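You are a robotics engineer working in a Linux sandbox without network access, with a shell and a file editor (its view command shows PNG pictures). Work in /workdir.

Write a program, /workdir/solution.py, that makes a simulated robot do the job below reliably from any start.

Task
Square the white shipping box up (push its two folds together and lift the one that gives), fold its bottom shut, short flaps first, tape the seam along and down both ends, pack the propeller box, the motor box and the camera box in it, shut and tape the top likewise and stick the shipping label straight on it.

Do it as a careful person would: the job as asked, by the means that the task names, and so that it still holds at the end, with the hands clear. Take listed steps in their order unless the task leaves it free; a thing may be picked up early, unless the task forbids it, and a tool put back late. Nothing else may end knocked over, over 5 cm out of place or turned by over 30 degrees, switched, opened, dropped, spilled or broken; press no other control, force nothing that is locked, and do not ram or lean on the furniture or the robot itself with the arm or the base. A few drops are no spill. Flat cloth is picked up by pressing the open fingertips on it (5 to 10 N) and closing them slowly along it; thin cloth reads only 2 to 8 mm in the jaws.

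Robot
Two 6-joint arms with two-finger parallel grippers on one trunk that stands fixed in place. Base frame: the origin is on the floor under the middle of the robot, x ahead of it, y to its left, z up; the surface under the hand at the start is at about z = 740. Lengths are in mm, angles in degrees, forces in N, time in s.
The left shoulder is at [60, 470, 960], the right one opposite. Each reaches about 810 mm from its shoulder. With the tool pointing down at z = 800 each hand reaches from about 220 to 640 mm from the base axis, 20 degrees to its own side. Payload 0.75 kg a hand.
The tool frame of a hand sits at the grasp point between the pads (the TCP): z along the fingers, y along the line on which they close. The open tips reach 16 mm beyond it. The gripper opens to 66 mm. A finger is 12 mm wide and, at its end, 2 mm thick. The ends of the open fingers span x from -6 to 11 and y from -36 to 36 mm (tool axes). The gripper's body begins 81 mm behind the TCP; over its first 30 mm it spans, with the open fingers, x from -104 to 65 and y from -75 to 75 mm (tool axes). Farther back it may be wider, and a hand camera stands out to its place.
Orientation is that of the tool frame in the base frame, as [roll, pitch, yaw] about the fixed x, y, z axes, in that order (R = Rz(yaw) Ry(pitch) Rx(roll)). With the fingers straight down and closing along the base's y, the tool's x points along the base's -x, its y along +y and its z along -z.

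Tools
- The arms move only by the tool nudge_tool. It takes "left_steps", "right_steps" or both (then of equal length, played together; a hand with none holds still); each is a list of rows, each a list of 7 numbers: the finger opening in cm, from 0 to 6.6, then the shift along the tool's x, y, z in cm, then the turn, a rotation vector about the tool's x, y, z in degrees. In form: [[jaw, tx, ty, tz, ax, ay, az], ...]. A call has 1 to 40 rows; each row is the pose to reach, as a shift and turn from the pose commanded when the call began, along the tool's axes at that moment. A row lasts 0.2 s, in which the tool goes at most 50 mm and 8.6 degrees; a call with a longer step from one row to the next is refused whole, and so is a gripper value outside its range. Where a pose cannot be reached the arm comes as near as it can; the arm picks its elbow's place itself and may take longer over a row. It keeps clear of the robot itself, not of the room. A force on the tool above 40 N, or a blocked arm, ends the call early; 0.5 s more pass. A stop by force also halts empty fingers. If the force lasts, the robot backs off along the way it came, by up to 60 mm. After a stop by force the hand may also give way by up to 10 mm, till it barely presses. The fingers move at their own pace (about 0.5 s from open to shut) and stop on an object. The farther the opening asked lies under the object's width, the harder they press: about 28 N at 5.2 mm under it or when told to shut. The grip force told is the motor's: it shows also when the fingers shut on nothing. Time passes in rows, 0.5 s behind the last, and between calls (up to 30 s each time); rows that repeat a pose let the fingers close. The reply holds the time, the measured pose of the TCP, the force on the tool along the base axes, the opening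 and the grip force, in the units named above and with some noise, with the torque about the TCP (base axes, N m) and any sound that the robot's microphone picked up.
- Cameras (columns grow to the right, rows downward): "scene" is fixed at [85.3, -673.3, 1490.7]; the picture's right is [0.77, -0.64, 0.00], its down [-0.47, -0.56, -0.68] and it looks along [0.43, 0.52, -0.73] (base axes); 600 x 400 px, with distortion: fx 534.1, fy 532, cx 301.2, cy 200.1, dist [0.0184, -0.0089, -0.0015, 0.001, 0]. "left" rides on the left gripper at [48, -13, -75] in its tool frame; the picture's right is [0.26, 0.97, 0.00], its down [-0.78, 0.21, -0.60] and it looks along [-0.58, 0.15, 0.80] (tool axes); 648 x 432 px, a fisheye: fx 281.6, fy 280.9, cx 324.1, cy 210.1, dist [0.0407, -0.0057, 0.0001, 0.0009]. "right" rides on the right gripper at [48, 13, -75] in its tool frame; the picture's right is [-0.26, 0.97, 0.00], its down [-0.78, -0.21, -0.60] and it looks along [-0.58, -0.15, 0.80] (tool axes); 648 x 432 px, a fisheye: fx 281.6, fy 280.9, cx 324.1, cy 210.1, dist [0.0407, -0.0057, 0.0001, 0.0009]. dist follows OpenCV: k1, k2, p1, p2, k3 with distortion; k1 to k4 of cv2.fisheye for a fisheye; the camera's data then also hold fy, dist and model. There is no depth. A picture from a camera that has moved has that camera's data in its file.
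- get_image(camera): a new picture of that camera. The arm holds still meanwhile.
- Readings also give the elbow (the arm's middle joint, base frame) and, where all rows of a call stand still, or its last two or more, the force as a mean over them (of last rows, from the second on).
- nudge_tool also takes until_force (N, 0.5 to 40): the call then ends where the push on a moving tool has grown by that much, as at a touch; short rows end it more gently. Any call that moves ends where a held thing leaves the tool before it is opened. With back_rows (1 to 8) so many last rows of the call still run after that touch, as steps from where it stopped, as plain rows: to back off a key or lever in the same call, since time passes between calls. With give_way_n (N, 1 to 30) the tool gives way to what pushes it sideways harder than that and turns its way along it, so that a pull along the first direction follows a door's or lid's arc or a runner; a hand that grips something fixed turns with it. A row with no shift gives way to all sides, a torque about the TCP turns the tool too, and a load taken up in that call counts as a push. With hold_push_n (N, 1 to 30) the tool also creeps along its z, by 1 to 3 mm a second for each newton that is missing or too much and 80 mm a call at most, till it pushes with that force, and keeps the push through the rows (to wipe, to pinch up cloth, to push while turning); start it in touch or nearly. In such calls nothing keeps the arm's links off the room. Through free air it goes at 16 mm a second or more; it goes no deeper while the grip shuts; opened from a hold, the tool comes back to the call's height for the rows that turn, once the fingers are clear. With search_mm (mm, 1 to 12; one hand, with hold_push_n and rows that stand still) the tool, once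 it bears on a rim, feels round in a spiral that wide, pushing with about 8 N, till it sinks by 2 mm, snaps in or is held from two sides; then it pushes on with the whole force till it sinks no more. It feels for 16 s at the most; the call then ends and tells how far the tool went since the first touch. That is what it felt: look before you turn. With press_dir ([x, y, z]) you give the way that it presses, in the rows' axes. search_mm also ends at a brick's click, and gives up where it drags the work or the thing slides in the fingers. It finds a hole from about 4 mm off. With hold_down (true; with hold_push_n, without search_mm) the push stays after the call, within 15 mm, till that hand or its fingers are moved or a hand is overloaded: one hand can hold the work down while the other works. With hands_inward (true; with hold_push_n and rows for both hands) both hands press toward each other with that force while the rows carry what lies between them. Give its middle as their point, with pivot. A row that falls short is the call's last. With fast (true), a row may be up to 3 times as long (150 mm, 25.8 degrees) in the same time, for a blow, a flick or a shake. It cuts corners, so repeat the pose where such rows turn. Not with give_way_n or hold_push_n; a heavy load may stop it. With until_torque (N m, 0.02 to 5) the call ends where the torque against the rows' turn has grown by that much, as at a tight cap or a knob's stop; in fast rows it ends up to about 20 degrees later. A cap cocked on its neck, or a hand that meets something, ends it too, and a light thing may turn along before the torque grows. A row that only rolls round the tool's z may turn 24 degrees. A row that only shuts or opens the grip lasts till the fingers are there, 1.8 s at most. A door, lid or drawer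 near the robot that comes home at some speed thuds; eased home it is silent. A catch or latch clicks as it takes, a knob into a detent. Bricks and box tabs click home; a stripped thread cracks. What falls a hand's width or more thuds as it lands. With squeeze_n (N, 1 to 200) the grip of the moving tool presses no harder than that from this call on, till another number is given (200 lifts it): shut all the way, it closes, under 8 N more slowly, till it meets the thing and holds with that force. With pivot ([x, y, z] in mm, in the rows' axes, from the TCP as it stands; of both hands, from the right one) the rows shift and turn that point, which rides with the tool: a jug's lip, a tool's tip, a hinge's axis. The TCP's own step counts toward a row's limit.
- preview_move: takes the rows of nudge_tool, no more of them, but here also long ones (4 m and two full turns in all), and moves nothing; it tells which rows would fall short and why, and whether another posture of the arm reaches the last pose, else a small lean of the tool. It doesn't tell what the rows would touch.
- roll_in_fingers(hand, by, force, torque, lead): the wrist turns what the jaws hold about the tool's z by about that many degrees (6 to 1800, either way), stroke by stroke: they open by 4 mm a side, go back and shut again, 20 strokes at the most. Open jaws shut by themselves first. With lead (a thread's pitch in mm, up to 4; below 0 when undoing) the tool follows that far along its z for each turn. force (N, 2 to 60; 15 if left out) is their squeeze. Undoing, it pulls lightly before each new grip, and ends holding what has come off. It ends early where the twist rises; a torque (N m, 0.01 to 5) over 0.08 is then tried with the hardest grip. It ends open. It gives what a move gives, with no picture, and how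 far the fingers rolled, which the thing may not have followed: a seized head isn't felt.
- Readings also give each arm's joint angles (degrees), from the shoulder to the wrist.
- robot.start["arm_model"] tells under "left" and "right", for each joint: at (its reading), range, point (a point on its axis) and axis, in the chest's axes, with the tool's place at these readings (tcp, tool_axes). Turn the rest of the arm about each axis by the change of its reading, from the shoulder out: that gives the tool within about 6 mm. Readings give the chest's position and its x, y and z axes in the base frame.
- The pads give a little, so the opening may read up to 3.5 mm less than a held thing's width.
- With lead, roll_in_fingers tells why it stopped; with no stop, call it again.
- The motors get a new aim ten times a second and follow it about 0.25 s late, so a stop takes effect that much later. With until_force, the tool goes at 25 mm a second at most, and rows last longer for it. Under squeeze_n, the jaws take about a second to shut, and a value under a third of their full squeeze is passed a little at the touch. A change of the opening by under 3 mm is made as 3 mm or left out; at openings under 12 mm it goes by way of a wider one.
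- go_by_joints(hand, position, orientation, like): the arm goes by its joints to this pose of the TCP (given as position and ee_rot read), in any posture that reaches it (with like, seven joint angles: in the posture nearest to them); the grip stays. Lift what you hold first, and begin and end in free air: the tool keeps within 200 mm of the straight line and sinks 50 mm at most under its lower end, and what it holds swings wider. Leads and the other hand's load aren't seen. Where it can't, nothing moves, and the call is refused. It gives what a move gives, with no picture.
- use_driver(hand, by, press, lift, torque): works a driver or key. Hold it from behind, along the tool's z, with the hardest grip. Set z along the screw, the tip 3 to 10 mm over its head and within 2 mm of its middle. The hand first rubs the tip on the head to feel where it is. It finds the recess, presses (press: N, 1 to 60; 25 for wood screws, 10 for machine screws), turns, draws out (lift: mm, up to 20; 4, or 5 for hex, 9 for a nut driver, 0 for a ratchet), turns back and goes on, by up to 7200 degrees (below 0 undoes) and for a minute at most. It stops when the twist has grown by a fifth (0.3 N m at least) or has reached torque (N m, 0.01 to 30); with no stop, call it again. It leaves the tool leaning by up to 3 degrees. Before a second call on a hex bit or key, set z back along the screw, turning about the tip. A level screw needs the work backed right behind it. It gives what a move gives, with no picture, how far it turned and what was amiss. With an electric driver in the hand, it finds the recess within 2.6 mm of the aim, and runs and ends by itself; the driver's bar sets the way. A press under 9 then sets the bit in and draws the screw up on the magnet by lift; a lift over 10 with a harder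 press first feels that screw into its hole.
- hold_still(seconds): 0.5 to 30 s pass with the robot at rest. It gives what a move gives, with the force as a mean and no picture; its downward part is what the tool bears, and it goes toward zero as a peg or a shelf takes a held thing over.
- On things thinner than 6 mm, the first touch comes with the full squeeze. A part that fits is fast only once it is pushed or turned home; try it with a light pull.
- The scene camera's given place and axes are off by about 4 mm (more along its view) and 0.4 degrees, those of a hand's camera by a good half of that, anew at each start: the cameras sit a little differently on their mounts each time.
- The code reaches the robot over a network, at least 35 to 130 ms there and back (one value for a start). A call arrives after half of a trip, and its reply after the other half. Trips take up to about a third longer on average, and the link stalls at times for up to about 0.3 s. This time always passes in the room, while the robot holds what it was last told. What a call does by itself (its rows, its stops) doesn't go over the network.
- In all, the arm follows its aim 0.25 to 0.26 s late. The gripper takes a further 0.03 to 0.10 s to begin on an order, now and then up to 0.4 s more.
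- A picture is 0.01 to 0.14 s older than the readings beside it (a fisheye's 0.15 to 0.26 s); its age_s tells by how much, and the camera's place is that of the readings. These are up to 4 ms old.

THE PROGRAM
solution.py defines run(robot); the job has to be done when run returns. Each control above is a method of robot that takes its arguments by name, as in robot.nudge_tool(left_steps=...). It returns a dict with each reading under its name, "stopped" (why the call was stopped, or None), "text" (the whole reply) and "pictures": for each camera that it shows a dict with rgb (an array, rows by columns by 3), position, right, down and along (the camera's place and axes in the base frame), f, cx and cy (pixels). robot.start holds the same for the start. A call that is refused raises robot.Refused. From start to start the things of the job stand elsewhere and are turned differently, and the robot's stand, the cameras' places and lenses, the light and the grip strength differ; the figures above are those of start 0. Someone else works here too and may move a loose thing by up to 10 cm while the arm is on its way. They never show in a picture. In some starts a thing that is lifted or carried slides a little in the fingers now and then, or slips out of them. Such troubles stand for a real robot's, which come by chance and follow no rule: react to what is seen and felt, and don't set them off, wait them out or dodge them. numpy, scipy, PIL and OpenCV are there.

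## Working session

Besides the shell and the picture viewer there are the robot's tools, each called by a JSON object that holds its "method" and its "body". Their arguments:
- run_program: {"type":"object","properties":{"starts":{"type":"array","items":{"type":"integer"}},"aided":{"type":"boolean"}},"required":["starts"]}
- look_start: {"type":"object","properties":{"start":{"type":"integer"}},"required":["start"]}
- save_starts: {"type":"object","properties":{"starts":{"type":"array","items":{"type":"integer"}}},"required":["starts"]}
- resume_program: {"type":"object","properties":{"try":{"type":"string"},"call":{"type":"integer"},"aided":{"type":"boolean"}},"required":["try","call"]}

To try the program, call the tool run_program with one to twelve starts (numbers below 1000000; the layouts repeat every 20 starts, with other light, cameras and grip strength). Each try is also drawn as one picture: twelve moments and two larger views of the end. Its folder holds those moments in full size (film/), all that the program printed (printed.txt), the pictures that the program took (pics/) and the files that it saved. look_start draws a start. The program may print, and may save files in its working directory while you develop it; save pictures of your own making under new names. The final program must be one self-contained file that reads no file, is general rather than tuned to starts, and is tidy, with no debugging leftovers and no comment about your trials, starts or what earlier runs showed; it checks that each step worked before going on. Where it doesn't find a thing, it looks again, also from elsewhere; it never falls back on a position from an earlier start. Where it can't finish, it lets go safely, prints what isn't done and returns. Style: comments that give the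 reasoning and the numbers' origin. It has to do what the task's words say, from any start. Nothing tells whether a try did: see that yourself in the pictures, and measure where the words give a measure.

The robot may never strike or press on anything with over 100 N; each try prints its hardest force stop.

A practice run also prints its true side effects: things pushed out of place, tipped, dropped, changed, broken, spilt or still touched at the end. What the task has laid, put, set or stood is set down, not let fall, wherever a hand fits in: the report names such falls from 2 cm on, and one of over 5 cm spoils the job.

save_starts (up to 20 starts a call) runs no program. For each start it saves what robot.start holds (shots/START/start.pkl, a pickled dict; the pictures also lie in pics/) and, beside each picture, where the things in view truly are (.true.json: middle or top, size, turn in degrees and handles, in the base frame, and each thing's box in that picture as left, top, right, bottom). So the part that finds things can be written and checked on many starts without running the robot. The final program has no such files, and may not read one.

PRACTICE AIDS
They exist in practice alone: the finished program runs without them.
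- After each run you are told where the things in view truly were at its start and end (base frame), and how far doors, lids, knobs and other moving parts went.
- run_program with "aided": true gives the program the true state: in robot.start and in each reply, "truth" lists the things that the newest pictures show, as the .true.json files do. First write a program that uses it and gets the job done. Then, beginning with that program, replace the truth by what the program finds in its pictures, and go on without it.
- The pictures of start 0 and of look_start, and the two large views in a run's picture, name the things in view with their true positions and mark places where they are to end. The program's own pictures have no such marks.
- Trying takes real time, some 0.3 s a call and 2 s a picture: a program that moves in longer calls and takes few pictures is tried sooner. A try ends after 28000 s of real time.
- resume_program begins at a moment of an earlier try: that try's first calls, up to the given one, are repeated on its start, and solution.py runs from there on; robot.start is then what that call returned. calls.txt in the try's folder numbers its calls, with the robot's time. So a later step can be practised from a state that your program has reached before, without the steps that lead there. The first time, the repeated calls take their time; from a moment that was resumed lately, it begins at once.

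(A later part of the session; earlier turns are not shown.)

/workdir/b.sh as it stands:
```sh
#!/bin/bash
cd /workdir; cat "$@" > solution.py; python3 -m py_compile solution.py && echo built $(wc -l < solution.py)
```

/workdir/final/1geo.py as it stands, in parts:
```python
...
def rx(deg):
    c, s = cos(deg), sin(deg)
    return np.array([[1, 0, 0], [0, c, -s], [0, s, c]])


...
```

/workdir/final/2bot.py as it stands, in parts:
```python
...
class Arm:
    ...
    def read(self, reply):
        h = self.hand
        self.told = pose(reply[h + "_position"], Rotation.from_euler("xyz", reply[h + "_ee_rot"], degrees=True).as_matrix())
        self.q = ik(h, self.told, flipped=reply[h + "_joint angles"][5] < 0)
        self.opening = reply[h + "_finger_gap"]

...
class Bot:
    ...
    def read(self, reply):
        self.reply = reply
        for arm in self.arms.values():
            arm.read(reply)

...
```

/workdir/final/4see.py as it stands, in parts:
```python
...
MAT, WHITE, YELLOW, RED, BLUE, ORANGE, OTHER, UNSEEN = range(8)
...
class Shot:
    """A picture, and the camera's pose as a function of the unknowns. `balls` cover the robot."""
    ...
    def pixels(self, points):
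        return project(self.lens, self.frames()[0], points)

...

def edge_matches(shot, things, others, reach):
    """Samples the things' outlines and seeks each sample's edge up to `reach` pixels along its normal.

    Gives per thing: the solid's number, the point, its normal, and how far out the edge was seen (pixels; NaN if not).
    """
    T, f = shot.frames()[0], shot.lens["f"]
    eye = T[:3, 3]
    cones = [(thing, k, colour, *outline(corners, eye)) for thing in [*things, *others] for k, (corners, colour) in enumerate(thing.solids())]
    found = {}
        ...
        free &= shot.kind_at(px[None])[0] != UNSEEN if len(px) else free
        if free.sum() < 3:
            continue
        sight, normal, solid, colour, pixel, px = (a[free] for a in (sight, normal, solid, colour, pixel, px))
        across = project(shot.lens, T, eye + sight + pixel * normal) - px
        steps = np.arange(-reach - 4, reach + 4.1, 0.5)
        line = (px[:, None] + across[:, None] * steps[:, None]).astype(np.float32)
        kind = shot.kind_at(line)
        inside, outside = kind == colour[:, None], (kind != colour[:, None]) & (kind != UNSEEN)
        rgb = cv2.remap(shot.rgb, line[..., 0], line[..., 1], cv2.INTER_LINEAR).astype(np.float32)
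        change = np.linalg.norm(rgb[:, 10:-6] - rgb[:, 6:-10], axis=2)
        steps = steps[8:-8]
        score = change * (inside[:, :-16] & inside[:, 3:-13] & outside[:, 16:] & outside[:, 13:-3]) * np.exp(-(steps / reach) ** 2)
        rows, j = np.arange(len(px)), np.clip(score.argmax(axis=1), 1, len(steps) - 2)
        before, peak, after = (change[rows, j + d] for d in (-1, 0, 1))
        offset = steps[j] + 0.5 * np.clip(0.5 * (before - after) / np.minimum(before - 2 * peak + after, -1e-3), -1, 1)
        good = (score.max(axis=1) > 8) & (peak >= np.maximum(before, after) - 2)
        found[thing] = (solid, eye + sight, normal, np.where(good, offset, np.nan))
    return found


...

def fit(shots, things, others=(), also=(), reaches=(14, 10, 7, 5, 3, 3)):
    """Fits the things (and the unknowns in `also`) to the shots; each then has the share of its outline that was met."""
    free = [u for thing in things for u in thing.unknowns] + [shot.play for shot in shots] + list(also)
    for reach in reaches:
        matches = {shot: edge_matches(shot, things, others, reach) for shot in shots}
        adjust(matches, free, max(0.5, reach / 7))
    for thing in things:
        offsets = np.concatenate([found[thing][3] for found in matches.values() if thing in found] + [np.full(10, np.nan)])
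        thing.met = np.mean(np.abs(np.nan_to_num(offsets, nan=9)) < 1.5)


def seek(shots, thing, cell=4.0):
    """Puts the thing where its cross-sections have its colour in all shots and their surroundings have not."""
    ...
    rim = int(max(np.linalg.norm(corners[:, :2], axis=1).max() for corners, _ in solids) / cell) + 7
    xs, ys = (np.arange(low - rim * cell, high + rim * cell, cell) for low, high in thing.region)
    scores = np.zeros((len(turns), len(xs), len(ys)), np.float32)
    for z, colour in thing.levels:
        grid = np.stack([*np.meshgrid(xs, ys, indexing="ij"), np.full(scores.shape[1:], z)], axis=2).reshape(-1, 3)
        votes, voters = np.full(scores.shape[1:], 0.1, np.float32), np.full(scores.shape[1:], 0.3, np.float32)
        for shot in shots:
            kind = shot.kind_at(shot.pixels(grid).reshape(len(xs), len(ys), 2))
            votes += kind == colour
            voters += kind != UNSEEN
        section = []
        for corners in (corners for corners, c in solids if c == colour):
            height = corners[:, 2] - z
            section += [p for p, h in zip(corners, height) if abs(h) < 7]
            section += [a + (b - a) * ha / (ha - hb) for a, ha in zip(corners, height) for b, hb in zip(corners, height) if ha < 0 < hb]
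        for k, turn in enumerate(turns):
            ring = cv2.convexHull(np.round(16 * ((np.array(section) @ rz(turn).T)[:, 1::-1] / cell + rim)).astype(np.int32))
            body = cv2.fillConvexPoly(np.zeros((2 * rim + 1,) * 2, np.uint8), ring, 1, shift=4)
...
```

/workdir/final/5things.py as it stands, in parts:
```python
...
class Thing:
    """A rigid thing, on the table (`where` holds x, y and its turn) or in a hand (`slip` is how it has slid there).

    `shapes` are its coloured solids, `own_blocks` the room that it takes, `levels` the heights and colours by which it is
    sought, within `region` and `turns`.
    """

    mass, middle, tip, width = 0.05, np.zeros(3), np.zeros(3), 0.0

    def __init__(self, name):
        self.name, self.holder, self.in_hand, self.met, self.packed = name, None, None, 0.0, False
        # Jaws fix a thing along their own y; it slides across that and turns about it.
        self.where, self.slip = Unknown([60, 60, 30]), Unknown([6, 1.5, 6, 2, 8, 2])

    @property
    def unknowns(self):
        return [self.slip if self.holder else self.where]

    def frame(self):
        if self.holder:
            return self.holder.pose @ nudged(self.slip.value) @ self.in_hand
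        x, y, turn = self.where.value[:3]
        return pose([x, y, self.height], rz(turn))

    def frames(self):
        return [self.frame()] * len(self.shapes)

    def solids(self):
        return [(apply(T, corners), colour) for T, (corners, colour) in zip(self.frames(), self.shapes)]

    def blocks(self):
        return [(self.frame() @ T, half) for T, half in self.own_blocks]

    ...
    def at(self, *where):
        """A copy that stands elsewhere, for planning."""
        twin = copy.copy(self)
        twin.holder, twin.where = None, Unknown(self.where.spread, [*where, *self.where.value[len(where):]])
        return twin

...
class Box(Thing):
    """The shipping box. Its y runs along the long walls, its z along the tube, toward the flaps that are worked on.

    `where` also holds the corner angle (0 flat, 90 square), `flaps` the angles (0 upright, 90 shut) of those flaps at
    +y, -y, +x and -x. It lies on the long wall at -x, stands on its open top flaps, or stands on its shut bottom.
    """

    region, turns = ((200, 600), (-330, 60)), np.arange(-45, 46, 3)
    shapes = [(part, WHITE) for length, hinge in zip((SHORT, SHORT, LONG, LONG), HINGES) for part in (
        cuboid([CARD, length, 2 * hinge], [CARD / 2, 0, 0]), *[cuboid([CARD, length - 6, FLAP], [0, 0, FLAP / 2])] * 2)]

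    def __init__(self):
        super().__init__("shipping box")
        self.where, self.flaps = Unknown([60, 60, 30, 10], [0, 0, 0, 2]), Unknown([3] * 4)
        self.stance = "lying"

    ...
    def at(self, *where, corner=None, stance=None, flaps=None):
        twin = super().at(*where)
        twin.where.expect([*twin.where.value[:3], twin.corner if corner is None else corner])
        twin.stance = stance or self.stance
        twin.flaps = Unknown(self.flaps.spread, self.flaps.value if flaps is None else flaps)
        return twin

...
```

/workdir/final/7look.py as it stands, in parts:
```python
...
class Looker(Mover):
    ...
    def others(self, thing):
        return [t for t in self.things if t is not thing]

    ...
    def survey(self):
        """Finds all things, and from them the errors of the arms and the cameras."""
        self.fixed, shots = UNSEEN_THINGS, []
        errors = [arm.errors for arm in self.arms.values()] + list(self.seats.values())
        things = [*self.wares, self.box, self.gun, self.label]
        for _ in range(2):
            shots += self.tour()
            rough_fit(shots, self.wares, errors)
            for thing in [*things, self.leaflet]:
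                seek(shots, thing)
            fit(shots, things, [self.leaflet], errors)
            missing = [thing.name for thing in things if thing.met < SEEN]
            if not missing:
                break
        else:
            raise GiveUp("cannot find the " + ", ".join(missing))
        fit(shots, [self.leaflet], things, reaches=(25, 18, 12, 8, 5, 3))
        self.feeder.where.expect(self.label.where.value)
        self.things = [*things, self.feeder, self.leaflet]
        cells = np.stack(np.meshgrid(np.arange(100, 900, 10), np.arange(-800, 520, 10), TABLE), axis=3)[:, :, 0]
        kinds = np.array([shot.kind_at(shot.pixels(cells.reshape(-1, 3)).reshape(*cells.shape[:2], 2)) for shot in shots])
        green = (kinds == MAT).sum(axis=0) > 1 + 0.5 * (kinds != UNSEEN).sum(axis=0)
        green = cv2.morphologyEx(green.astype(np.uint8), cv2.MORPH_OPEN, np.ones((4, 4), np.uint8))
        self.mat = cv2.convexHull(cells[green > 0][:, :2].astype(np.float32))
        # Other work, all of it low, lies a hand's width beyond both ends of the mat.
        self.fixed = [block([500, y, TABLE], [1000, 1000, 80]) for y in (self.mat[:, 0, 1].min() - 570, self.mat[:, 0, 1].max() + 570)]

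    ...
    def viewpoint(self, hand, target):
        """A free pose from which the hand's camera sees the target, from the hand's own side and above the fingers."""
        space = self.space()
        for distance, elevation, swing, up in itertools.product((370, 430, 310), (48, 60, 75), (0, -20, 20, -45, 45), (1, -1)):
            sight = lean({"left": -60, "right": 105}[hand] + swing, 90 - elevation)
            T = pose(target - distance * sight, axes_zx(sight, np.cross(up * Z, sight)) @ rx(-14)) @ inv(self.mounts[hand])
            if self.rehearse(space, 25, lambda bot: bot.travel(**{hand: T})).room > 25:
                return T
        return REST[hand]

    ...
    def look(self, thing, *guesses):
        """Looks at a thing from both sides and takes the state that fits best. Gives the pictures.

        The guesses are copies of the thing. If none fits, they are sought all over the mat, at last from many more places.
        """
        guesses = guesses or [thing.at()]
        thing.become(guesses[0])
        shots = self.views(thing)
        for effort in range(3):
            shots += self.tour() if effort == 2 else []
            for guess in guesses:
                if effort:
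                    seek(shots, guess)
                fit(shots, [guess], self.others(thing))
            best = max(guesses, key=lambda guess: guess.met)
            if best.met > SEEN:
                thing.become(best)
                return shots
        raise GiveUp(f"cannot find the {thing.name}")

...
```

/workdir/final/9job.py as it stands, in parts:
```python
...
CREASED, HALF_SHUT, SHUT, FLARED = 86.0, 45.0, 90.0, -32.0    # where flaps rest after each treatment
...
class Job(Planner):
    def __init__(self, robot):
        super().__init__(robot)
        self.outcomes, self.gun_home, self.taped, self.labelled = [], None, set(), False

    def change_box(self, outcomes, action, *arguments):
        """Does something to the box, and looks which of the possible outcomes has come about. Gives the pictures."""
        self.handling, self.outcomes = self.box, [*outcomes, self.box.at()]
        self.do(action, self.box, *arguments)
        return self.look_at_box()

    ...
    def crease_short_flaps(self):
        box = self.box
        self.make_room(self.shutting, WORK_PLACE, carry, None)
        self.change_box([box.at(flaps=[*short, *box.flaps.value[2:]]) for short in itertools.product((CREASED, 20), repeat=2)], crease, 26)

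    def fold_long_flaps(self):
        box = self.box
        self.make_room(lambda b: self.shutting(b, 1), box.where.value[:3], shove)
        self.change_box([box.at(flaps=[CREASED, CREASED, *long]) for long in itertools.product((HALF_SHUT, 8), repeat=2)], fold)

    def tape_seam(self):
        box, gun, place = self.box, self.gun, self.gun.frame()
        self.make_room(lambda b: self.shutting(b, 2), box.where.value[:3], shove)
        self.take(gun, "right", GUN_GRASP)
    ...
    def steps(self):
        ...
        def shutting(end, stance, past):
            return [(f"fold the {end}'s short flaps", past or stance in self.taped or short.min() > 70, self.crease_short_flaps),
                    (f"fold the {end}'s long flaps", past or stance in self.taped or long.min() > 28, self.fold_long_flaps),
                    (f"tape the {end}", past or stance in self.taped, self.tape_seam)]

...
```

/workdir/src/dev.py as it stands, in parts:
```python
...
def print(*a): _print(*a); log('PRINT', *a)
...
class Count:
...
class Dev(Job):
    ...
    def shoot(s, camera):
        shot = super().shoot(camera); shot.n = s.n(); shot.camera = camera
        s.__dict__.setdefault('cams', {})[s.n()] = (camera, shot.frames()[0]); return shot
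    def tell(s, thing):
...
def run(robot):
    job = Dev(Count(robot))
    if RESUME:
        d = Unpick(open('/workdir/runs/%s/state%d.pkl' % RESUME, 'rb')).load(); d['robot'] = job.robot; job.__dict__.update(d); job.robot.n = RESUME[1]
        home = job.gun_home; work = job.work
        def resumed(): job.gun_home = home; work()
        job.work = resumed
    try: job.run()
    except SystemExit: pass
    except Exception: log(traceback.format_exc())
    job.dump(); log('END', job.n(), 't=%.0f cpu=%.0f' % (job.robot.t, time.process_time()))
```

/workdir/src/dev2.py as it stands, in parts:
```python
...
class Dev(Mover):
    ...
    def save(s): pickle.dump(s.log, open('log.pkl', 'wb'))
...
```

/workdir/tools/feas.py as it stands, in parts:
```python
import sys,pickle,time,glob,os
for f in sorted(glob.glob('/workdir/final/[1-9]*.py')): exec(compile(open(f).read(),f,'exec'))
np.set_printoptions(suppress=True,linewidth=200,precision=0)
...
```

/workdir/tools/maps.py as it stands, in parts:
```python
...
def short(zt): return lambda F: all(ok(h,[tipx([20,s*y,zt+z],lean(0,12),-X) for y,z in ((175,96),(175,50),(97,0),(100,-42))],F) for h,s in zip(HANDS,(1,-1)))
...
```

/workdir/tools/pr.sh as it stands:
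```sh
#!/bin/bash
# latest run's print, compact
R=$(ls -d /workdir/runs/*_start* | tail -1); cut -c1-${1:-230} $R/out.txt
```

{"method": "run_program", "body": {"starts": [10], "aided": true}}

```text
start 10: the program ran to its end; ended at 384 s after 217 calls; force stops 0; side effects: none; picture: runs/060_start10/film.png
truly, at the start (base frame, mm): white shipping box middle [383.0, -180.0, 742.0], turned -90.0 degrees; propeller box middle [393.0, 55.0, 755.0], turned -88.0 degrees; white shipping box inside top [338.0, -180.0, 818.0], turned -90.0 degrees; motor box middle [300.0, 5.0, 760.0], turned -86.0 degrees; camera box middle [284.0, 125.0, 757.0], turned -41.0 degrees; shipping label middle [515.0, 85.0, 815.0], turned -90.0 degrees; white shipping box back wall middle [383.0, -330.0, 751.0], turned to 178.0 degrees (shut 90.0, open 0.0); white shipping box back bottom flap middle [294.0, -330.0, 751.0], turned to 0.0 degrees (shut 90.0, open 0.0); white shipping box back top flap middle [472.0, -330.0, 751.0], turned to 0.0 degrees (shut 90.0, open 0.0); white shipping box left wall middle [383.0, -145.0, 748.0], turned to 2.0 degrees (shut 90.0, open 0.0); white shipping box front bottom flap middle [294.0, -180.0, 742.0], turned to 0.0 degrees (shut 90.0, open 0.0); white shipping box front top flap middle [472.0, -180.0, 742.0], turned to 0.0 degrees (shut 90.0, open 0.0); white shipping box left bottom flap middle [298.0, -145.0, 748.0], turned to 0.0 degrees (shut 90.0, open 0.0); white shipping box left top flap middle [468.0, -145.0, 748.0], turned to 0.0 degrees (shut 90.0, open 0.0); blue tape gun middle [419.0, -566.0, 769.0], turned 10.0 degrees; label feeder middle [541.0, 85.0, 777.0], turned -90.0 degrees
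truly, at the end (base frame, mm): white shipping box middle [264.0, -51.0, 866.0], turned -79.0 degrees; propeller box middle [315.0, 284.0, 755.0], turned 1.0 degrees; white shipping box inside top [339.0, -37.0, 911.0], turned -79.0 degrees; motor box middle [452.0, 283.0, 760.0], turned 0.0 degrees; camera box middle [284.0, 125.0, 757.0], turned -41.0 degrees; shipping label middle [515.0, 85.0, 815.0], turned -90.0 degrees; white shipping box right bottom flap middle [348.0, -200.0, 951.0], turned to -0.0 degrees (shut 90.0, open 0.0); white shipping box right wall middle [348.0, -200.0, 866.0], turned to 47.6 degrees (shut 90.0, open 0.0); white shipping box back bottom flap middle [395.0, -130.0, 955.0], turned to 0.4 degrees (shut 90.0, open 0.0); white shipping box left bottom flap middle [310.0, 19.0, 951.0], turned to 0.0 degrees (shut 90.0, open 0.0); white shipping box right top flap middle [348.0, -200.0, 782.0], turned to -0.0 degrees (shut 90.0, open 0.0); blue tape gun middle [405.0, -697.0, 769.0], turned 21.0 degrees; white shipping box back wall middle [395.0, -130.0, 866.0], turned to 132.4 degrees (shut 90.0, open 0.0); red trainer propeller middle [531.0, 500.0, 750.0], turned 0.0 degrees; white shipping box front bottom flap middle [264.0, -51.0, 955.0], turned to 1.0 degrees (shut 90.0, open 0.0); white shipping box left wall middle [310.0, 19.0, 866.0], turned to 47.6 degrees (shut 90.0, open 0.0)
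truly, parts that move: white shipping box back wall turns from 90 (shut) to 0 (open) degrees: 178 at the start, 89.5 to 178 on the way, 132.4 at the end; white shipping box back bottom flap turns from 90 (shut) to 0 (open) degrees: 0 at the start, -1.4 to 0.4 on the way, 0.4 at the end; white shipping box back top flap turns from 90 (shut) to 0 (open) degrees: 0 at the start, 0 to 0 on the way, 0 at the end; white shipping box left wall turns from 90 (shut) to 0 (open) degrees: 2 at the start, 2 to 90.5 on the way, 47.6 at the end; white shipping box front bottom flap turns from 90 (shut) to 0 (open) degrees: 0 at the start, 0 to 1 on the way, 1 at the end; white shipping box front top flap turns from 90 (shut) to 0 (open) degrees: 0 at the start, 0 to 1.7 on the way, 0.8 at the end; white shipping box left bottom flap turns from 90 (shut) to 0 (open) degrees: 0 at the start, 0 to 0 on the way, 0 at the end; white shipping box left top flap turns from 90 (shut) to 0 (open) degrees: 0 at the start, 0 to 0 on the way, 0 at the end
Giving up: cannot find the shipping box. Not done: square the box; fold the bottom's short flaps; fold the bottom's long flaps; tape the bottom; turn the box over; bend the long top flaps out; pack the propeller box; pack the motor box; pack the camera box; fold the top's short flaps; fold the top's long flaps; tape the top; stick the label on; put the tape gun back.
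```

```bash
cd /workdir; tools/pr.sh 260
```

```text
  survey propeller box [389.5  52.2 -88.3] 0.88
  survey motor box [296.3   2.5 -86.2] 0.79
  survey camera box [280.7 123.  -41.3] 0.71
  survey shipping box [ 378.4 -182.8   -0.3    2.4] 0.80
  survey tape gun [ 413.5 -566.9   10.7] 0.71
  survey label [511.5  81.5  -0.3] 0.79
  err left [ 1.6 -0.6  0.4 -5.2 -1.4 -1.7 -3.9  1.3  1.   0.1  0.6]
  err right [-0.1 -0.1  0.5 -0.5  0.9  2.5  1.1 -1.8  0.8  0.1  0.4]
STEP 51 lay the tape gun ready t=96 cpu=5
  51 pick tape g room 78 ()
   55 arrive tape gun [ 413.6 -567.2  769. ] 11.0 met 0.71 | off [-5.4 -1.2  0. ] yaw 10.0 tilt 0
   63 hold tape gun [ 413.9 -568.5  767.5] 9.4 met 0.81 | off [-5.1 -3.5 -1.5] yaw 10.0 tilt 0 grasp moved [ 0.1 -0.4 -0.6] [ 0.1 -1.2 -1. ] gap 21.6
  64 put tape g room 84 ()
   65 hold tape gun [ 411.4 -565.6  846.7] 10.6 met 0.76 | off [-4.6 -2.6 -0.3] yaw 11.0 tilt 2 grasp moved [ 0.  -0.1 -0.1] [ 0.  -0.3  0.6] gap 21.6
   67 hold tape gun [ 398.5 -697.3  837.1] 20.0 met 0.64 | off [-5.5 -2.3 -1.9] yaw 20.0 tilt 1 grasp moved [-0.  -0.  -0.6] [-0.1 -0.7  0.1] gap 21.6
   82 look tape gun [ 398.6 -699.3  769. ] 21.4 met -1.00 | off [-6.4 -2.3  0. ] yaw 21.0 tilt 0 []
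STEP 82 open the flat box t=131 cpu=5
  82 pick propel room 2 ()
   86 arrive propeller box [388.8  52.2 755. ] -88.4 met 0.88 | off [-4.2 -2.8  0. ] yaw -88.0 tilt 0
   96 hold propeller box [387.9  52.6 753.7] -89.2 met 0.89 | off [-4.1 -2.4 -1.3] yaw -88.0 tilt 0 grasp moved [-1.5  0.4 -0.6] [-0.6  0.5 -0.2] gap 41.8
  97 put propel room 18 ()
   98 hold propeller box [385.   50.1 831.6] -89.4 met 0.84 | off [-4.  -2.9 -1.4] yaw -88.0 tilt 1 grasp moved [-0.1  0.4  0.1] [ 0.4  0.2 -0.6] gap 41.8
   100 hold propeller box [309.1 280.3 824.8] -0.1 met 0.92 | off [-2.9 -3.7 -0.2] yaw 1.0 tilt 1 grasp moved [-0.2 -0.3 -0.2] [-0.3 -0.2  0.5] gap 41.8
  105 pick motor  room 42 ()
   109 arrive motor box [296.3   2.5 760. ] -86.3 met 0.79 | off [-3.7 -2.5  0. ] yaw -86.0 tilt 0
   120 hold motor box [296.7   1.5 761.3] -86.6 met 0.77 | off [-3.3 -3.5 -0.7] yaw -86.0 tilt 0 grasp moved [-0.5 -0.  -1.4] [-0.4 -1.4 -0.3] gap 50.0
  121 put motor  room 47 ()
   122 hold motor box [294.2   1.4 837.7] -86.9 met 0.76 | off [-2.8 -3.6 -0.3] yaw -86.0 tilt 1 grasp moved [-0.2  0.2  0. ] [-0.1  0.2 -0.1] gap 50.0
   124 hold motor box [451.9 281.2 830.7] 0.3 met 0.75 | off [-2.1 -2.8 -1.3] yaw 1.0 tilt 2 grasp moved [ 0.1 -0.1 -0. ] [-0.1 -0.2 -0. ] gap 50.0
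  130 slide shippi room 29 (-45, (24, -90), (0, 1)) [ 405.4 -155.8   17.7    2.4]
   146 look lying [ 402.6 -152.9   18.1    2.5] fl [0. 0. 0. 0.] met 0.76 | off [-5.4 -2.9 -0.2] yaw -72.0 tilt 0 BB=0 BW=178 FT=-0 LB=0 LT=0 LW=2 RB=-0 RT=-0 RW=2 ['0.76', '0.10']
  146 open_up shippi room 17 ()
   164 look lying [ 401.2 -147.7   17.3   36.7] fl [0. 0. 0. 0.] met 0.76 | off [-3.8 -2.7 -0.2] yaw -72.0 tilt 0 BB=0 BT=0 BW=144 LB=0 LT=0 LW=36 RB=-0 RT=-0 RW=36 ['0.75', '0.76', '0.74', '0.75', '0.75']
STEP 164 stand the box bottom up t=260 cpu=9
  164 stand_up shippi room 21 (1,) [333.  -87.   10.   46.7]
PRINT Giving up: cannot find the shipping box. Not done: square the box; fold the bottom's short flaps; fold the bottom's long flaps; tape the bottom; turn the box over; bend the long top flaps out; pack the propeller box; pack the motor box; pack the camera b
END 217 t=384 cpu=16
```

View /workdir/runs/060_start10/film.png

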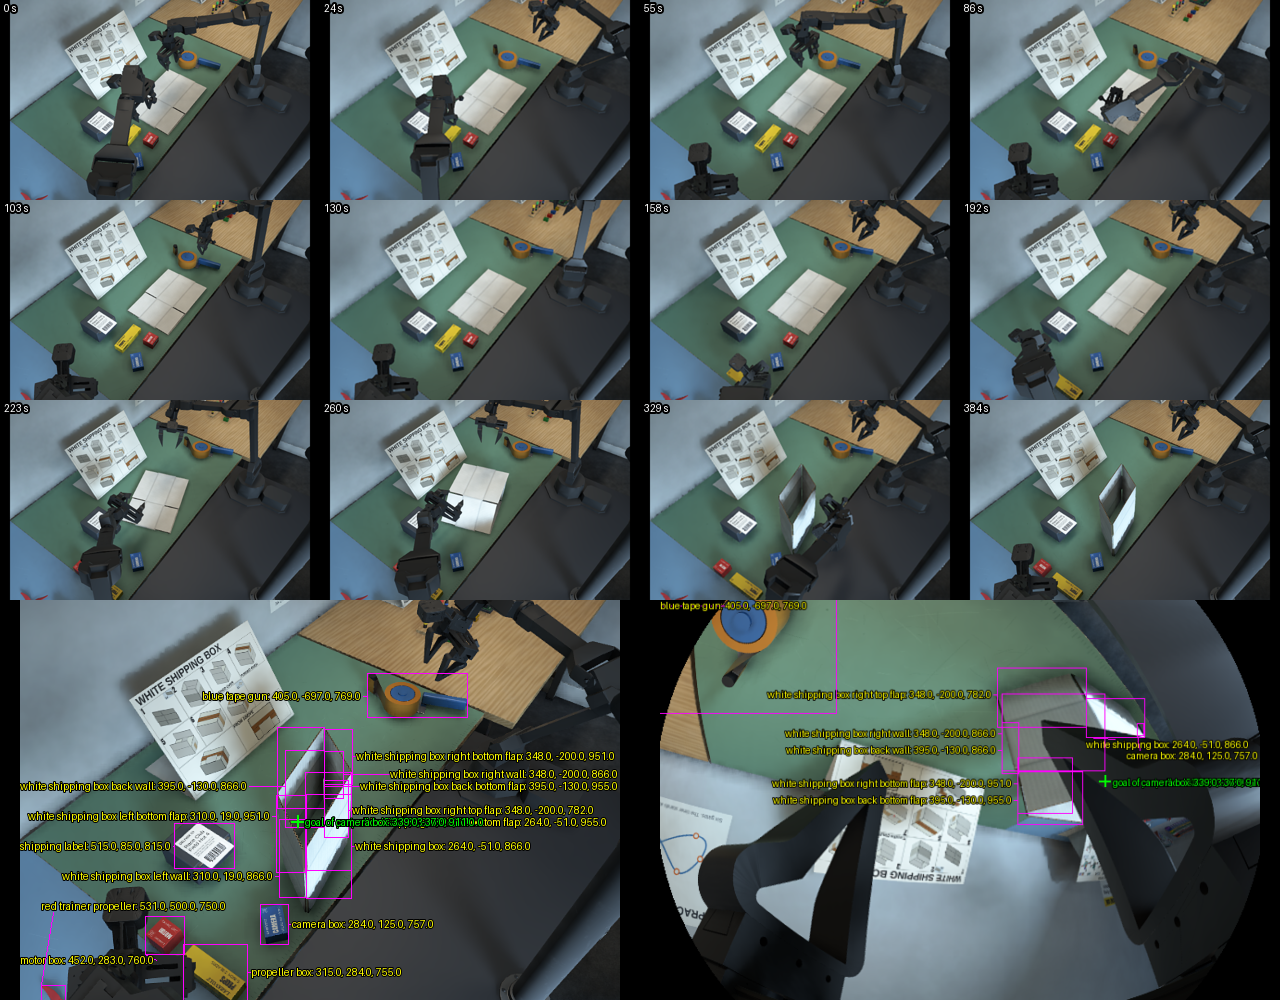

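```bash
cd /workdir; ls runs/060_start10 runs/060_start10/pics | tr '\n' ' ' | cut -c1-2500; cat > tools/off.py <<'E'
"""offline view of a run: J=load(run,state); shot(n); draw(shots,things)"""
import sys,pickle,glob,json,os
from PIL import Image,ImageDraw
for f in sorted(glob.glob('/workdir/final/[1-9]*.py')): exec(compile(open(f).read(),f,'exec'))
np.set_printoptions(suppress=True,linewidth=200,precision=1)
class Unpick(pickle.Unpickler):
    def persistent_load(s,k): return None if k=='robot' else globals()[k]
def load(run,n):
    global RUN,CAMS
    RUN=glob.glob('/workdir/runs/%s*'%run)[0];CAMS=pickle.load(open(RUN+'/cams.pkl','rb'))
    J=Job.__new__(Job);J.__dict__.update(Unpick(open(RUN+'/state%d.pkl'%n,'rb')).load());return J
def shot(n):
    cam,T,*B=CAMS[n];f='%s/pics/%03d_%s'%(RUN,n,cam);pic=json.load(open(f+'.json'));pic['rgb']=np.array(Image.open(f+'.png').convert('RGB'))
    pic.setdefault('model','pinhole')
    s=Shot(pic,lambda:T,[],B[0] if B else np.array([[0,0,-9000,1.]]));s.n=n;return s
PAL=np.array([(0,110,0),(255,255,255),(255,255,0),(255,0,0),(0,0,255),(255,140,0),(90,90,90),(0,0,0)],np.uint8)
def draw(shots,things,others=(),kinds=True,cols=None,reach=3,out='/workdir/v/m.png',crop=None):
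    rows=[]
    for s in shots:
        im=s.rgb.copy();pts=[]
        for t,(solid,P,N,off) in edge_matches(s,things,others,reach).items():
            for p,o in zip(s.pixels(P),off):
                if np.isfinite(p).all(): cv2.circle(im,(int(round(p[0])),int(round(p[1]))),1,(0,255,255) if abs(o)<1.5 else (255,0,255),-1);pts.append(p)
        ims=[im]+([PAL[s.kind]] if kinds else [])
        if crop and pts:
            c=np.clip(np.mean(pts,axis=0),crop/2,np.array(im.shape[1::-1])-crop/2).astype(int);ims=[i[c[1]-crop//2:c[1]+crop//2,c[0]-crop//2:c[0]+crop//2] for i in ims]
        else: ims=[np.pad(i,((0,432-i.shape[0]),(0,648-i.shape[1]),(0,0))) for i in ims]
        ims[0]=cv2.putText(np.ascontiguousarray(ims[0]),str(s.n),(3,14),0,0.5,(255,255,0));rows.append(np.hstack(ims))
    cols=cols or 1;rows+=[rows[0]*0]*(-len(rows)%cols)
    Image.fromarray(np.vstack([np.hstack(rows[k:k+cols]) for k in range(0,len(rows),cols)])).save(out)
E
sed -i "s/= (camera, shot.frames()\[0\]); return shot/= (camera, shot.frames()[0], np.vstack([true_balls(a, a.q, a.opening) for a in s.arms.values()])); return shot/" src/dev.py
cat > /tmp/o1.py <<'E'
exec(open('/workdir/tools/off.py').read())
J=load('060',164);print([(n,c[0]) for n,c in CAMS.items() if n>164][:12])
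E
python3 /tmp/o1.py
```

```text
runs/060_start10: calls.txt cams.pkl film film.png out.txt pics printed.txt solution.py state164.pkl state51.pkl state82.pkl  runs/060_start10/pics: 000_left.json 000_left.png 000_right.json 000_right.png 000_scene.json 000_scene.png 008_left.json 008_left.png 010_left.json 010_left.png 013_left.json 013_left.png 015_left.json 015_left.png 018_left.json 018_left.png 020_left.json 020_left.png 023_left.json 023_left.png 026_left.json 026_left.png 028_left.json 028_left.png 031_left.json 031_left.png 033_left.json 033_left.png 037_right.json 037_right.png 040_right.json 040_right.png 042_right.json 042_right.png 045_right.json 045_right.png 047_right.json 047_right.png 050_right.json 050_right.png 052_right.json 052_right.png 055_right.json 055_right.png 057_right.json 057_right.png 060_right.json 060_right.png 062_right.json 062_right.png 065_scene.json 065_scene.png 069_right.json 069_right.png 070_scene.json 070_scene.png 079_right.json 079_right.png 081_right.json 081_right.png 084_right.json 084_right.png 099_scene.json 099_scene.png 100_left.json 100_left.png 101_right.json 101_right.png 105_left.json 105_left.png 106_scene.json 106_scene.png 117_left.json 117_left.png 119_left.json 119_left.png 122_left.json 122_left.png 131_left.json 131_left.png 132_scene.json 132_scene.png 144_left.json 144_left.png 146_left.json 146_left.png 148_left.json 148_left.png 159_left.json 159_left.png 160_right.json 160_right.png 161_scene.json 161_scene.png 171_scene.json 171_scene.png 172_left.json 172_left.png 173_right.json 173_right.png 176_left.json 176_left.png 177_right.json 177_right.png 178_scene.json 178_scene.png 191_scene.json 191_scene.png 192_left.json 192_left.png 193_right.json 193_right.png 196_right.json 196_right.png 197_scene.json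 197_scene.png 207_scene.json 207_scene.png 208_left.json 208_left.png 209_right.json 209_right.png 213_left.json 213_left.png 215_left.json 215_left.png 218_left.json 218_left.png 220_left.json 220_left.png 222_left.json 222_left.png 225_left.json 225_left.png 227_left.json 227_left.png 229_left.json 229_left.png 232_right.json 232_right.png 234_right.json 234_right.png 237_right.json 237_right.png 239_right.json 239_right.png 241_right.json 241_right.png 243_right.json 243_right.png 246_right.json 246_right.png 248_scene.json 248_scene.png 
[(167, 'right'), (168, 'scene'), (177, 'scene'), (178, 'left'), (179, 'right'), (183, 'left'), (185, 'left'), (187, 'left'), (189, 'left'), (191, 'left'), (193, 'left'), (195, 'left')]
```

```bash
cd /workdir; head -22 runs/060_start10/calls.txt | cut -c1-150; tail -3 runs/060_start10/calls.txt | cut -c1-150; cat runs/060_start10/pics/207_scene.json | head -c 600
```

```text
1 0.8 s go_by_joints
2 1.6 s go_by_joints
3 5.1 s nudge_tool
4 8.3 s nudge_tool
5 11.2 s nudge_tool
6 11.2 s get_image
7 13.1 s nudge_tool
8 13.2 s get_image
9 17.2 s nudge_tool
10 17.4 s get_image
11 19.8 s nudge_tool
12 19.9 s get_image
13 23.5 s nudge_tool
14 23.6 s get_image
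15 27.8 s nudge_tool
16 28.0 s get_image
17 30.7 s nudge_tool
18 30.8 s get_image
19 36.4 s nudge_tool
20 36.6 s get_image
21 39.5 s nudge_tool
22 39.6 s get_image
215 381.7 s nudge_tool
216 382.7 s nudge_tool
217 383.7 s nudge_tool
{"position": [-112.8, 498.5, 1820.9], "right": [-0.8095, -0.5871, 0.0], "down": [-0.451, 0.6218, -0.6403], "along": [0.3759, -0.5183, -0.7681], "f": 534.1, "cx": 301.2, "cy": 200.1, "fy": 532.0, "dist": [0.0184, -0.0089, -0.0015, 0.001, 0], "model": "radial", "age_s": 0.045}
```

```bash
cd /workdir; python3 - <<'E'
s=open('tools/off.py').read()
s=s.replace("f='%s/pics/%03d_%s'%(RUN,n,cam);","P=sorted((p for p in glob.glob(RUN+'/pics/*.png') if '/000_' not in p),key=lambda p:int(p.split('/')[-1].split('_')[0]));f=P[sorted(CAMS).index(n)-len(CAMS)][:-4];assert f.endswith(cam),(f,cam);")
open('tools/off.py','w').write(s)
E
cat > /tmp/o1.py <<'E'
exec(open('/workdir/tools/off.py').read())
J=load('060',164);S=[shot(n) for n in (177,178,179)]
g=J.box.at(333,-87,10,corner=46.7,stance='on flaps');fit(S,[g],J.others(J.box));print(g.where.value,g.flaps.value,g.met)
draw(S,[g],J.others(J.box))
E
python3 /tmp/o1.py
```

```text
[323.5 -92.7  10.   45.7] [-2.4 -0.2 -2.  -0.8] 0.3656462585034014
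```

View /workdir/v/m.png

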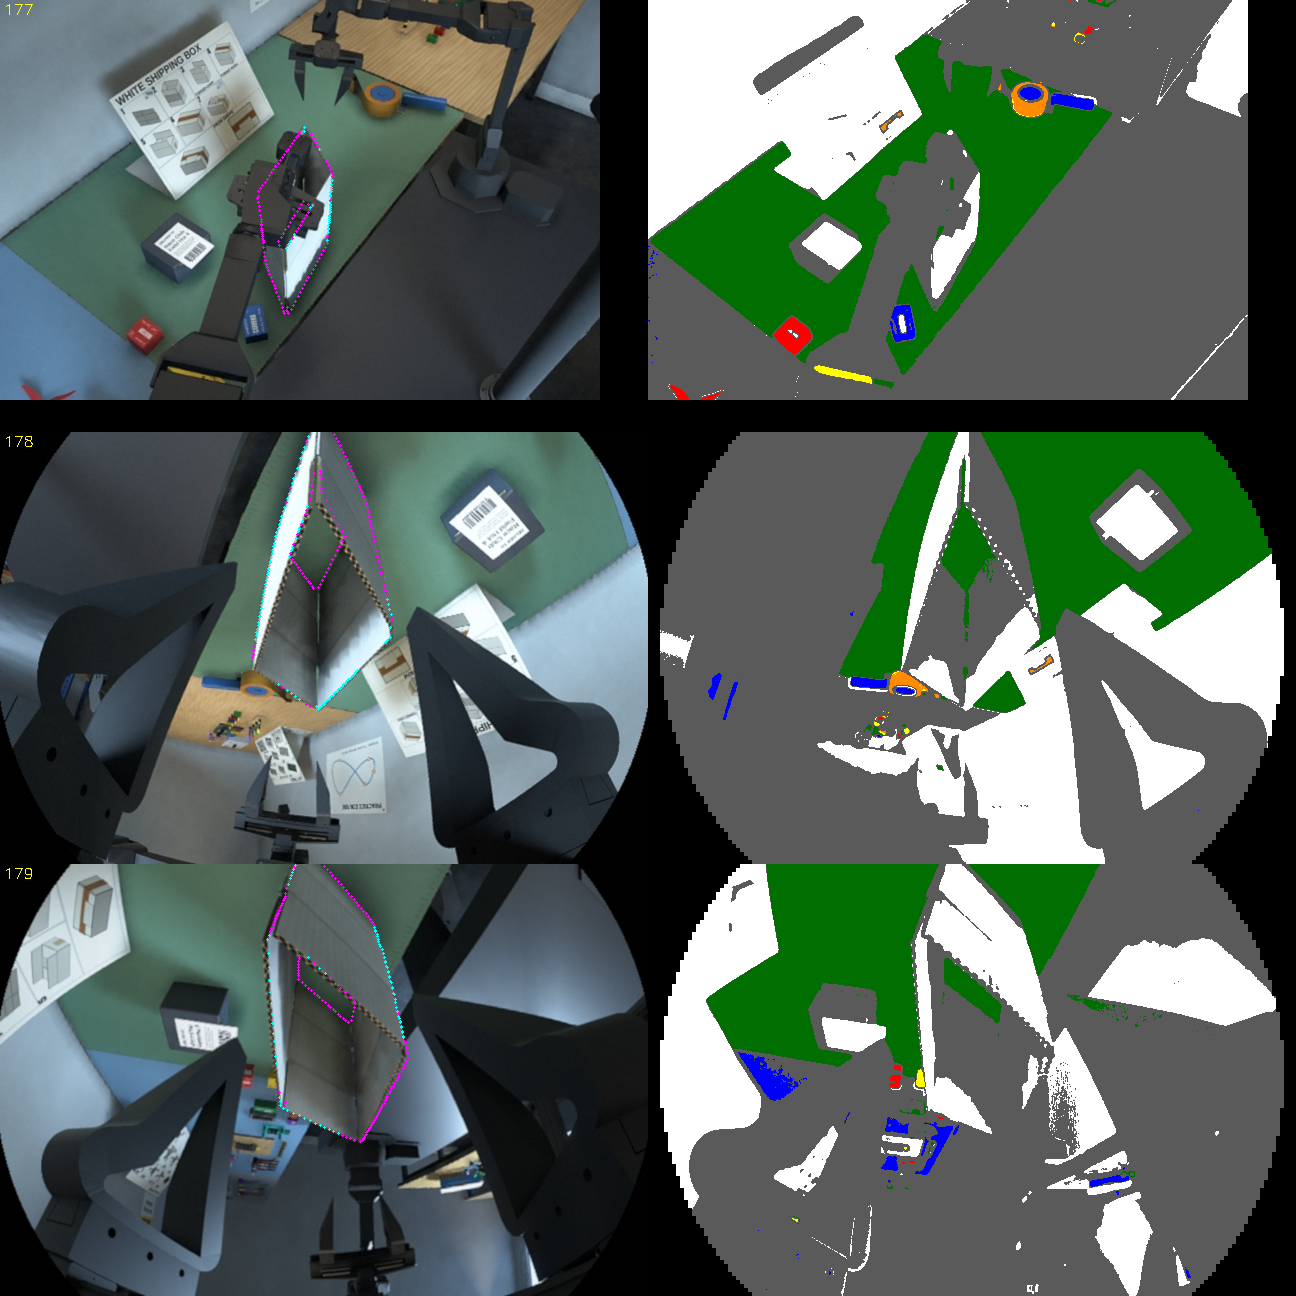

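```bash
cd /workdir; python3 - <<'E'
s=open('final/4see.py').read()
s=s.replace('''        inside, outside = kind == colour[:, None], (kind != colour[:, None]) & (kind != UNSEEN)
''','''        own = kind == colour[:, None]
        # White card in the shade has no colour of its own, but it still stands out against the mat.
        edge = border(own, ~own & (kind != UNSEEN)) | border(own | (kind == OTHER), kind == MAT) & (colour[:, None] == WHITE)
''')
s=s.replace("score = change * (inside[:, :-16] & inside[:, 3:-13] & outside[:, 16:] & outside[:, 13:-3]) * np.exp","score = change * edge * np.exp")
s=s.replace('''def edge_matches(''','''def border(inside, outside):
    """Where along lines of half-pixel steps the one kind lies 2.5 to 4 pixels before and the other as far after."""
    return inside[:, :-16] & inside[:, 3:-13] & outside[:, 16:] & outside[:, 13:-3]


def edge_matches(''')
open('final/4see.py','w').write(s)
s=open('final/7look.py').read()
s=s.replace("itertools.product((370, 430, 310), (48, 60, 75)","itertools.product((430, 370, 310), (48, 60, 75)").replace("@ rx(-14))","@ rx(-7))")
open('final/7look.py','w').write(s)
s=open('final/9job.py').read()
s=s.replace('''self.outcomes, self.gun_home, self.taped, self.labelled = [], None, set(), False
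''','''self.outcomes, self.gun_home, self.skew = [], None, None
        self.jams, self.jammed, self.taped, self.labelled = 0, False, set(), False
''')
s=s.replace('''        self.change_box([box.at(flaps=[*short, *box.flaps.value[2:]]) for short in itertools.product((CREASED, 20), repeat=2)], crease, 26)
''','''        outcomes = [box.at(flaps=[*short, *box.flaps.value[2:]]) for short in itertools.product((CREASED, 20), repeat=2)]
        self.change_box(outcomes, crease, max(14, 26 - 6 * self.jams))
        self.jammed = False
''')
s=s.replace('''repeat=2)], fold)
''','''repeat=2)], fold)
        # Long flaps that stay upright have jammed on short ones that stand too high. Those get a tighter pinch.
        self.jammed = box.flaps.value[2:].min() < 28
        self.jams += self.jammed
''')
s=s.replace("past or stance in self.taped or short.min() > 70, self.crease","past or stance in self.taped or short.min() > 70 and not self.jammed, self.crease")
open('final/9job.py','w').write(s)
E
cat > /tmp/o1.py <<'E'
exec(open('/workdir/tools/off.py').read())
J=load('060',164);S=[shot(n) for n in (177,178,179)]
for g in (J.box.at(),J.box.at(corner=2),J.box.at(370,-60,10,corner=90,stance='on flaps'),J.box.at(353,-67,15,corner=36.7,stance='on flaps'),J.box.at(333,-87,10,corner=46.7,stance='on flaps')):
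    fit(S,[g],J.others(J.box));print(g.where.value,g.flaps.value,g.met)
E
python3 /tmp/o1.py; cat > /tmp/r.py <<'E'
RESUME = ('060_start10', 164)
E
./b.sh final/*.py src/dev.py /tmp/r.py
```

```text
[ 406.5 -149.3   12.7   34.7] [0. 0. 0. 0.] 0.11918604651162791
[ 409.4 -166.4   13.6   13.3] [0. 0. 0. 0.] 0.11815561959654179
[359.4 -72.3   8.7  87.8] [-0.3 -0.9 -0.  -0.6] 0.13346613545816732
[346.8 -89.3  20.2  37.3] [-0.2 -0.3  2.5 -0.9] 0.17726396917148363
[326.  -93.6  10.1  47.5] [-0.4 -0.4  1.4 -0.8] 0.6164623467600701
built 2214
```

```bash
cd /workdir; cat > /tmp/o1.py <<'E'
exec(open('/workdir/tools/off.py').read())
import time
J=load('060',164);S=[shot(n) for n in (177,178,179)]
rng=np.random.default_rng(0)
for R in ((14,10,7,5,3,3),(28,20,14,10,7,5,3,3),(40,28,20,14,10,7,5,3,3)):
  rng=np.random.default_rng(0);o=[];t=time.time()
  for i in range(10):
    d=rng.normal(size=4)*[15,15,5,6];g=J.box.at(326+d[0],-93+d[1],10+d[2],corner=47+d[3],stance='on flaps')
    fit(S,[g],J.others(J.box),reaches=R);o.append('%.2f'%g.met)
  print(R,o,time.time()-t)
g=J.box.at(353,-67,15,corner=46.7,stance='on flaps');seek(S,g);print(g.where.value)
E
python3 /tmp/o1.py
```

```text
(14, 10, 7, 5, 3, 3) ['0.61', '0.61', '0.62', '0.32', '0.60', '0.61', '0.62', '0.62', '0.62', '0.61'] 0.9050660133361816
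(28, 20, 14, 10, 7, 5, 3, 3) ['0.62', '0.62', '0.62', '0.60', '0.62', '0.63', '0.62', '0.61', '0.61', '0.62'] 1.1373913288116455
(40, 28, 20, 14, 10, 7, 5, 3, 3) ['0.62', '0.62', '0.60', '0.61', '0.61', '0.61', '0.62', '0.61', '0.61', '0.61'] 1.3156390190124512
[ 596.  -258.    45.    46.7]
```

```bash
cd /workdir; python3 - <<'E'
s=open('final/4see.py').read()
s=s.replace("            votes += kind == colour\n","            votes += (kind == colour) | (kind == OTHER) & thing.shaded\n")
s=s.replace("reaches=(14, 10, 7, 5, 3, 3)):","reaches=NEAR):")
s=s.replace('''def fit(shots''','''# How far (pixels) the edges are sought in each round of a fit.
NEAR, WIDE = (14, 10, 7, 5, 3, 3), (28, 20, 14, 10, 7, 5, 3, 3)


def fit(shots''')
open('final/4see.py','w').write(s)
s=open('final/7look.py').read()
s=s.replace("reaches=(25, 18, 12, 8, 5, 3))","reaches=WIDE)").replace("fit(shots, [guess], self.others(thing))","fit(shots, [guess], self.others(thing), reaches=WIDE)")
open('final/7look.py','w').write(s)
s=open('final/5things.py').read()
s=s.replace("mass, middle, tip, width = 0.05, np.zeros(3), np.zeros(3), 0.0","mass, middle, tip, width, shaded = 0.05, np.zeros(3), np.zeros(3), 0.0, False")
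s=s.replace("region, turns = ((200, 600), (-330, 60)), np.arange(-45, 46, 3)","region = (200, 600), (-330, 100)")
s=s.replace('''    @property
    def levels(self):
        return [(self.height + dz''','''    @property
    def turns(self):
        return np.arange(-45, 46 if self.stance == "lying" else 135, 3)

    @property
    def shaded(self):
        return self.stance != "lying"

    @property
    def levels(self):
        return [(self.height + dz''')
open('final/5things.py','w').write(s)
E
sed -i 's/^for R in.*/for R in ():/' /tmp/o1.py; python3 /tmp/o1.py; ./b.sh final/*.py src/dev.py /tmp/r.py
```

```text
[304.  -78.    0.   46.7]
built 2226
```

{"method": "resume_program", "body": {"try": "060_start10", "call": 164, "aided": true}}

```text
start 10: the program crashed; ended at 261 s after 0 calls; force stops 0; side effects: none; picture: runs/061_start10/film.png
truly, at the start (base frame, mm): white shipping box middle [383.0, -180.0, 742.0], turned -90.0 degrees; propeller box middle [393.0, 55.0, 755.0], turned -88.0 degrees; white shipping box inside top [338.0, -180.0, 818.0], turned -90.0 degrees; motor box middle [300.0, 5.0, 760.0], turned -86.0 degrees; camera box middle [284.0, 125.0, 757.0], turned -41.0 degrees; shipping label middle [515.0, 85.0, 815.0], turned -90.0 degrees; white shipping box back wall middle [383.0, -330.0, 751.0], turned to 178.0 degrees (shut 90.0, open 0.0); white shipping box back bottom flap middle [294.0, -330.0, 751.0], turned to 0.0 degrees (shut 90.0, open 0.0); white shipping box back top flap middle [472.0, -330.0, 751.0], turned to 0.0 degrees (shut 90.0, open 0.0); white shipping box left wall middle [383.0, -145.0, 748.0], turned to 2.0 degrees (shut 90.0, open 0.0); white shipping box front bottom flap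 middle [294.0, -180.0, 742.0], turned to 0.0 degrees (shut 90.0, open 0.0); white shipping box front top flap middle [472.0, -180.0, 742.0], turned to 0.0 degrees (shut 90.0, open 0.0); white shipping box left bottom flap middle [298.0, -145.0, 748.0], turned to 0.0 degrees (shut 90.0, open 0.0); white shipping box left top flap middle [468.0, -145.0, 748.0], turned to 0.0 degrees (shut 90.0, open 0.0); blue tape gun middle [419.0, -566.0, 769.0], turned 10.0 degrees; label feeder middle [541.0, 85.0, 777.0], turned -90.0 degrees
truly, at the end (base frame, mm): white shipping box middle [405.0, -145.0, 742.0], turned -72.0 degrees; propeller box middle [315.0, 284.0, 755.0], turned 1.0 degrees; white shipping box inside top [362.0, -159.0, 818.0], turned -72.0 degrees; motor box middle [452.0, 283.0, 760.0], turned 0.0 degrees; camera box middle [284.0, 125.0, 757.0], turned -41.0 degrees; shipping label middle [515.0, 85.0, 815.0], turned -90.0 degrees; white shipping box back wall middle [442.0, -261.0, 833.0], turned to 144.2 degrees (shut 90.0, open 0.0); white shipping box left wall middle [389.0, -97.0, 789.0], turned to 35.8 degrees (shut 90.0, open 0.0); white shipping box left top flap middle [470.0, -71.0, 789.0], turned to 0.0 degrees (shut 90.0, open 0.0); white shipping box back bottom flap middle [357.0, -288.0, 833.0], turned to 0.0 degrees (shut 90.0, open 0.0); white shipping box back top flap middle [527.0, -234.0, 833.0], turned to 0.0 degrees (shut 90.0, open 0.0); white shipping box right wall middle [457.0, -309.0, 786.0], turned to 35.8 degrees (shut 90.0, open 0.0); white shipping box left bottom flap middle [309.0, -123.0, 789.0], turned to 0.0 degrees (shut 90.0, open 0.0); white shipping box right bottom flap middle [376.0, -335.0, 786.0],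 turned to -0.0 degrees (shut 90.0, open 0.0); white shipping box right top flap middle [538.0, -283.0, 786.0], turned to -0.0 degrees (shut 90.0, open 0.0); label feeder middle [541.0, 85.0, 777.0], turned -90.0 degrees
truly, parts that move: white shipping box back wall turns from 90 (shut) to 0 (open) degrees: 178 at the start, 89.5 to 178 on the way, 144.2 at the end; white shipping box back bottom flap turns from 90 (shut) to 0 (open) degrees: 0 at the start, 0 to 0 on the way, 0 at the end; white shipping box back top flap turns from 90 (shut) to 0 (open) degrees: 0 at the start, 0 to 0 on the way, 0 at the end; white shipping box left wall turns from 90 (shut) to 0 (open) degrees: 2 at the start, 2 to 90.5 on the way, 35.8 at the end; white shipping box front bottom flap turns from 90 (shut) to 0 (open) degrees: 0 at the start, 0 to 1 on the way, 1 at the end; white shipping box front top flap turns from 90 (shut) to 0 (open) degrees: 0 at the start, 0 to 0 on the way, 0 at the end; white shipping box left bottom flap turns from 90 (shut) to 0 (open) degrees: 0 at the start, 0 to 0 on the way, 0 at the end; white shipping box left top flap turns from 90 (shut) to 0 (open) degrees: 0 at the start, 0 to 0 on the way, 0 at the end
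Traceback (most recent call last):
  File "solution.py", line 2216, in run
    job = Dev(Count(robot))
  File "solution.py", line 1889, in __init__
    super().__init__(robot)
    ~~~~~~~~~~~~~~~~^^^^^^^
  File "solution.py", line 1759, in __init__
    super().__init__(robot)
    ~~~~~~~~~~~~~~~~^^^^^^^
  File "solution.py", line 1609, in __init__
    self.mounts = {h: inv(arm.told) @ told_pose(robot.start["pictures"][h]) for h, arm in self.arms.items()}
                                                ~~~~~~~~~~~~~~~~~~~~~~~^^^
KeyError: 'left'
```

```bash
cd /workdir; tools/pr.sh 260
```

```text
(no output)
```

```bash
cd /workdir; python3 - <<'E'
s=open('src/dev.py').read()
s=s.replace("    job = Dev(Count(robot))\n","    job = Dev.__new__(Dev) if RESUME else Dev(Count(robot))\n")
s=s.replace("d['robot'] = job.robot; job.__dict__.update(d);","d['robot'] = Count(robot); job.__dict__.update(dict(jams=0, jammed=False, skew=None), **d);")
open('src/dev.py','w').write(s)
E
cat > r.sh <<'E'
#!/bin/bash
# r.sh [run call [stop_at]]: dev build
cd /workdir; : > /tmp/r.py
[ -n "$1" ] && [ "$1" != - ] && echo "RESUME = ('$(basename $(ls -d runs/$1*|head -1))', $2)" >> /tmp/r.py
[ -n "$3" ] && echo "STOP_AT = \"$3\"" >> /tmp/r.py
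./b.sh final/*.py src/dev.py /tmp/r.py $EXTRA
E
chmod +x r.sh; ./r.sh 060 164
```

```text
built 2226
```

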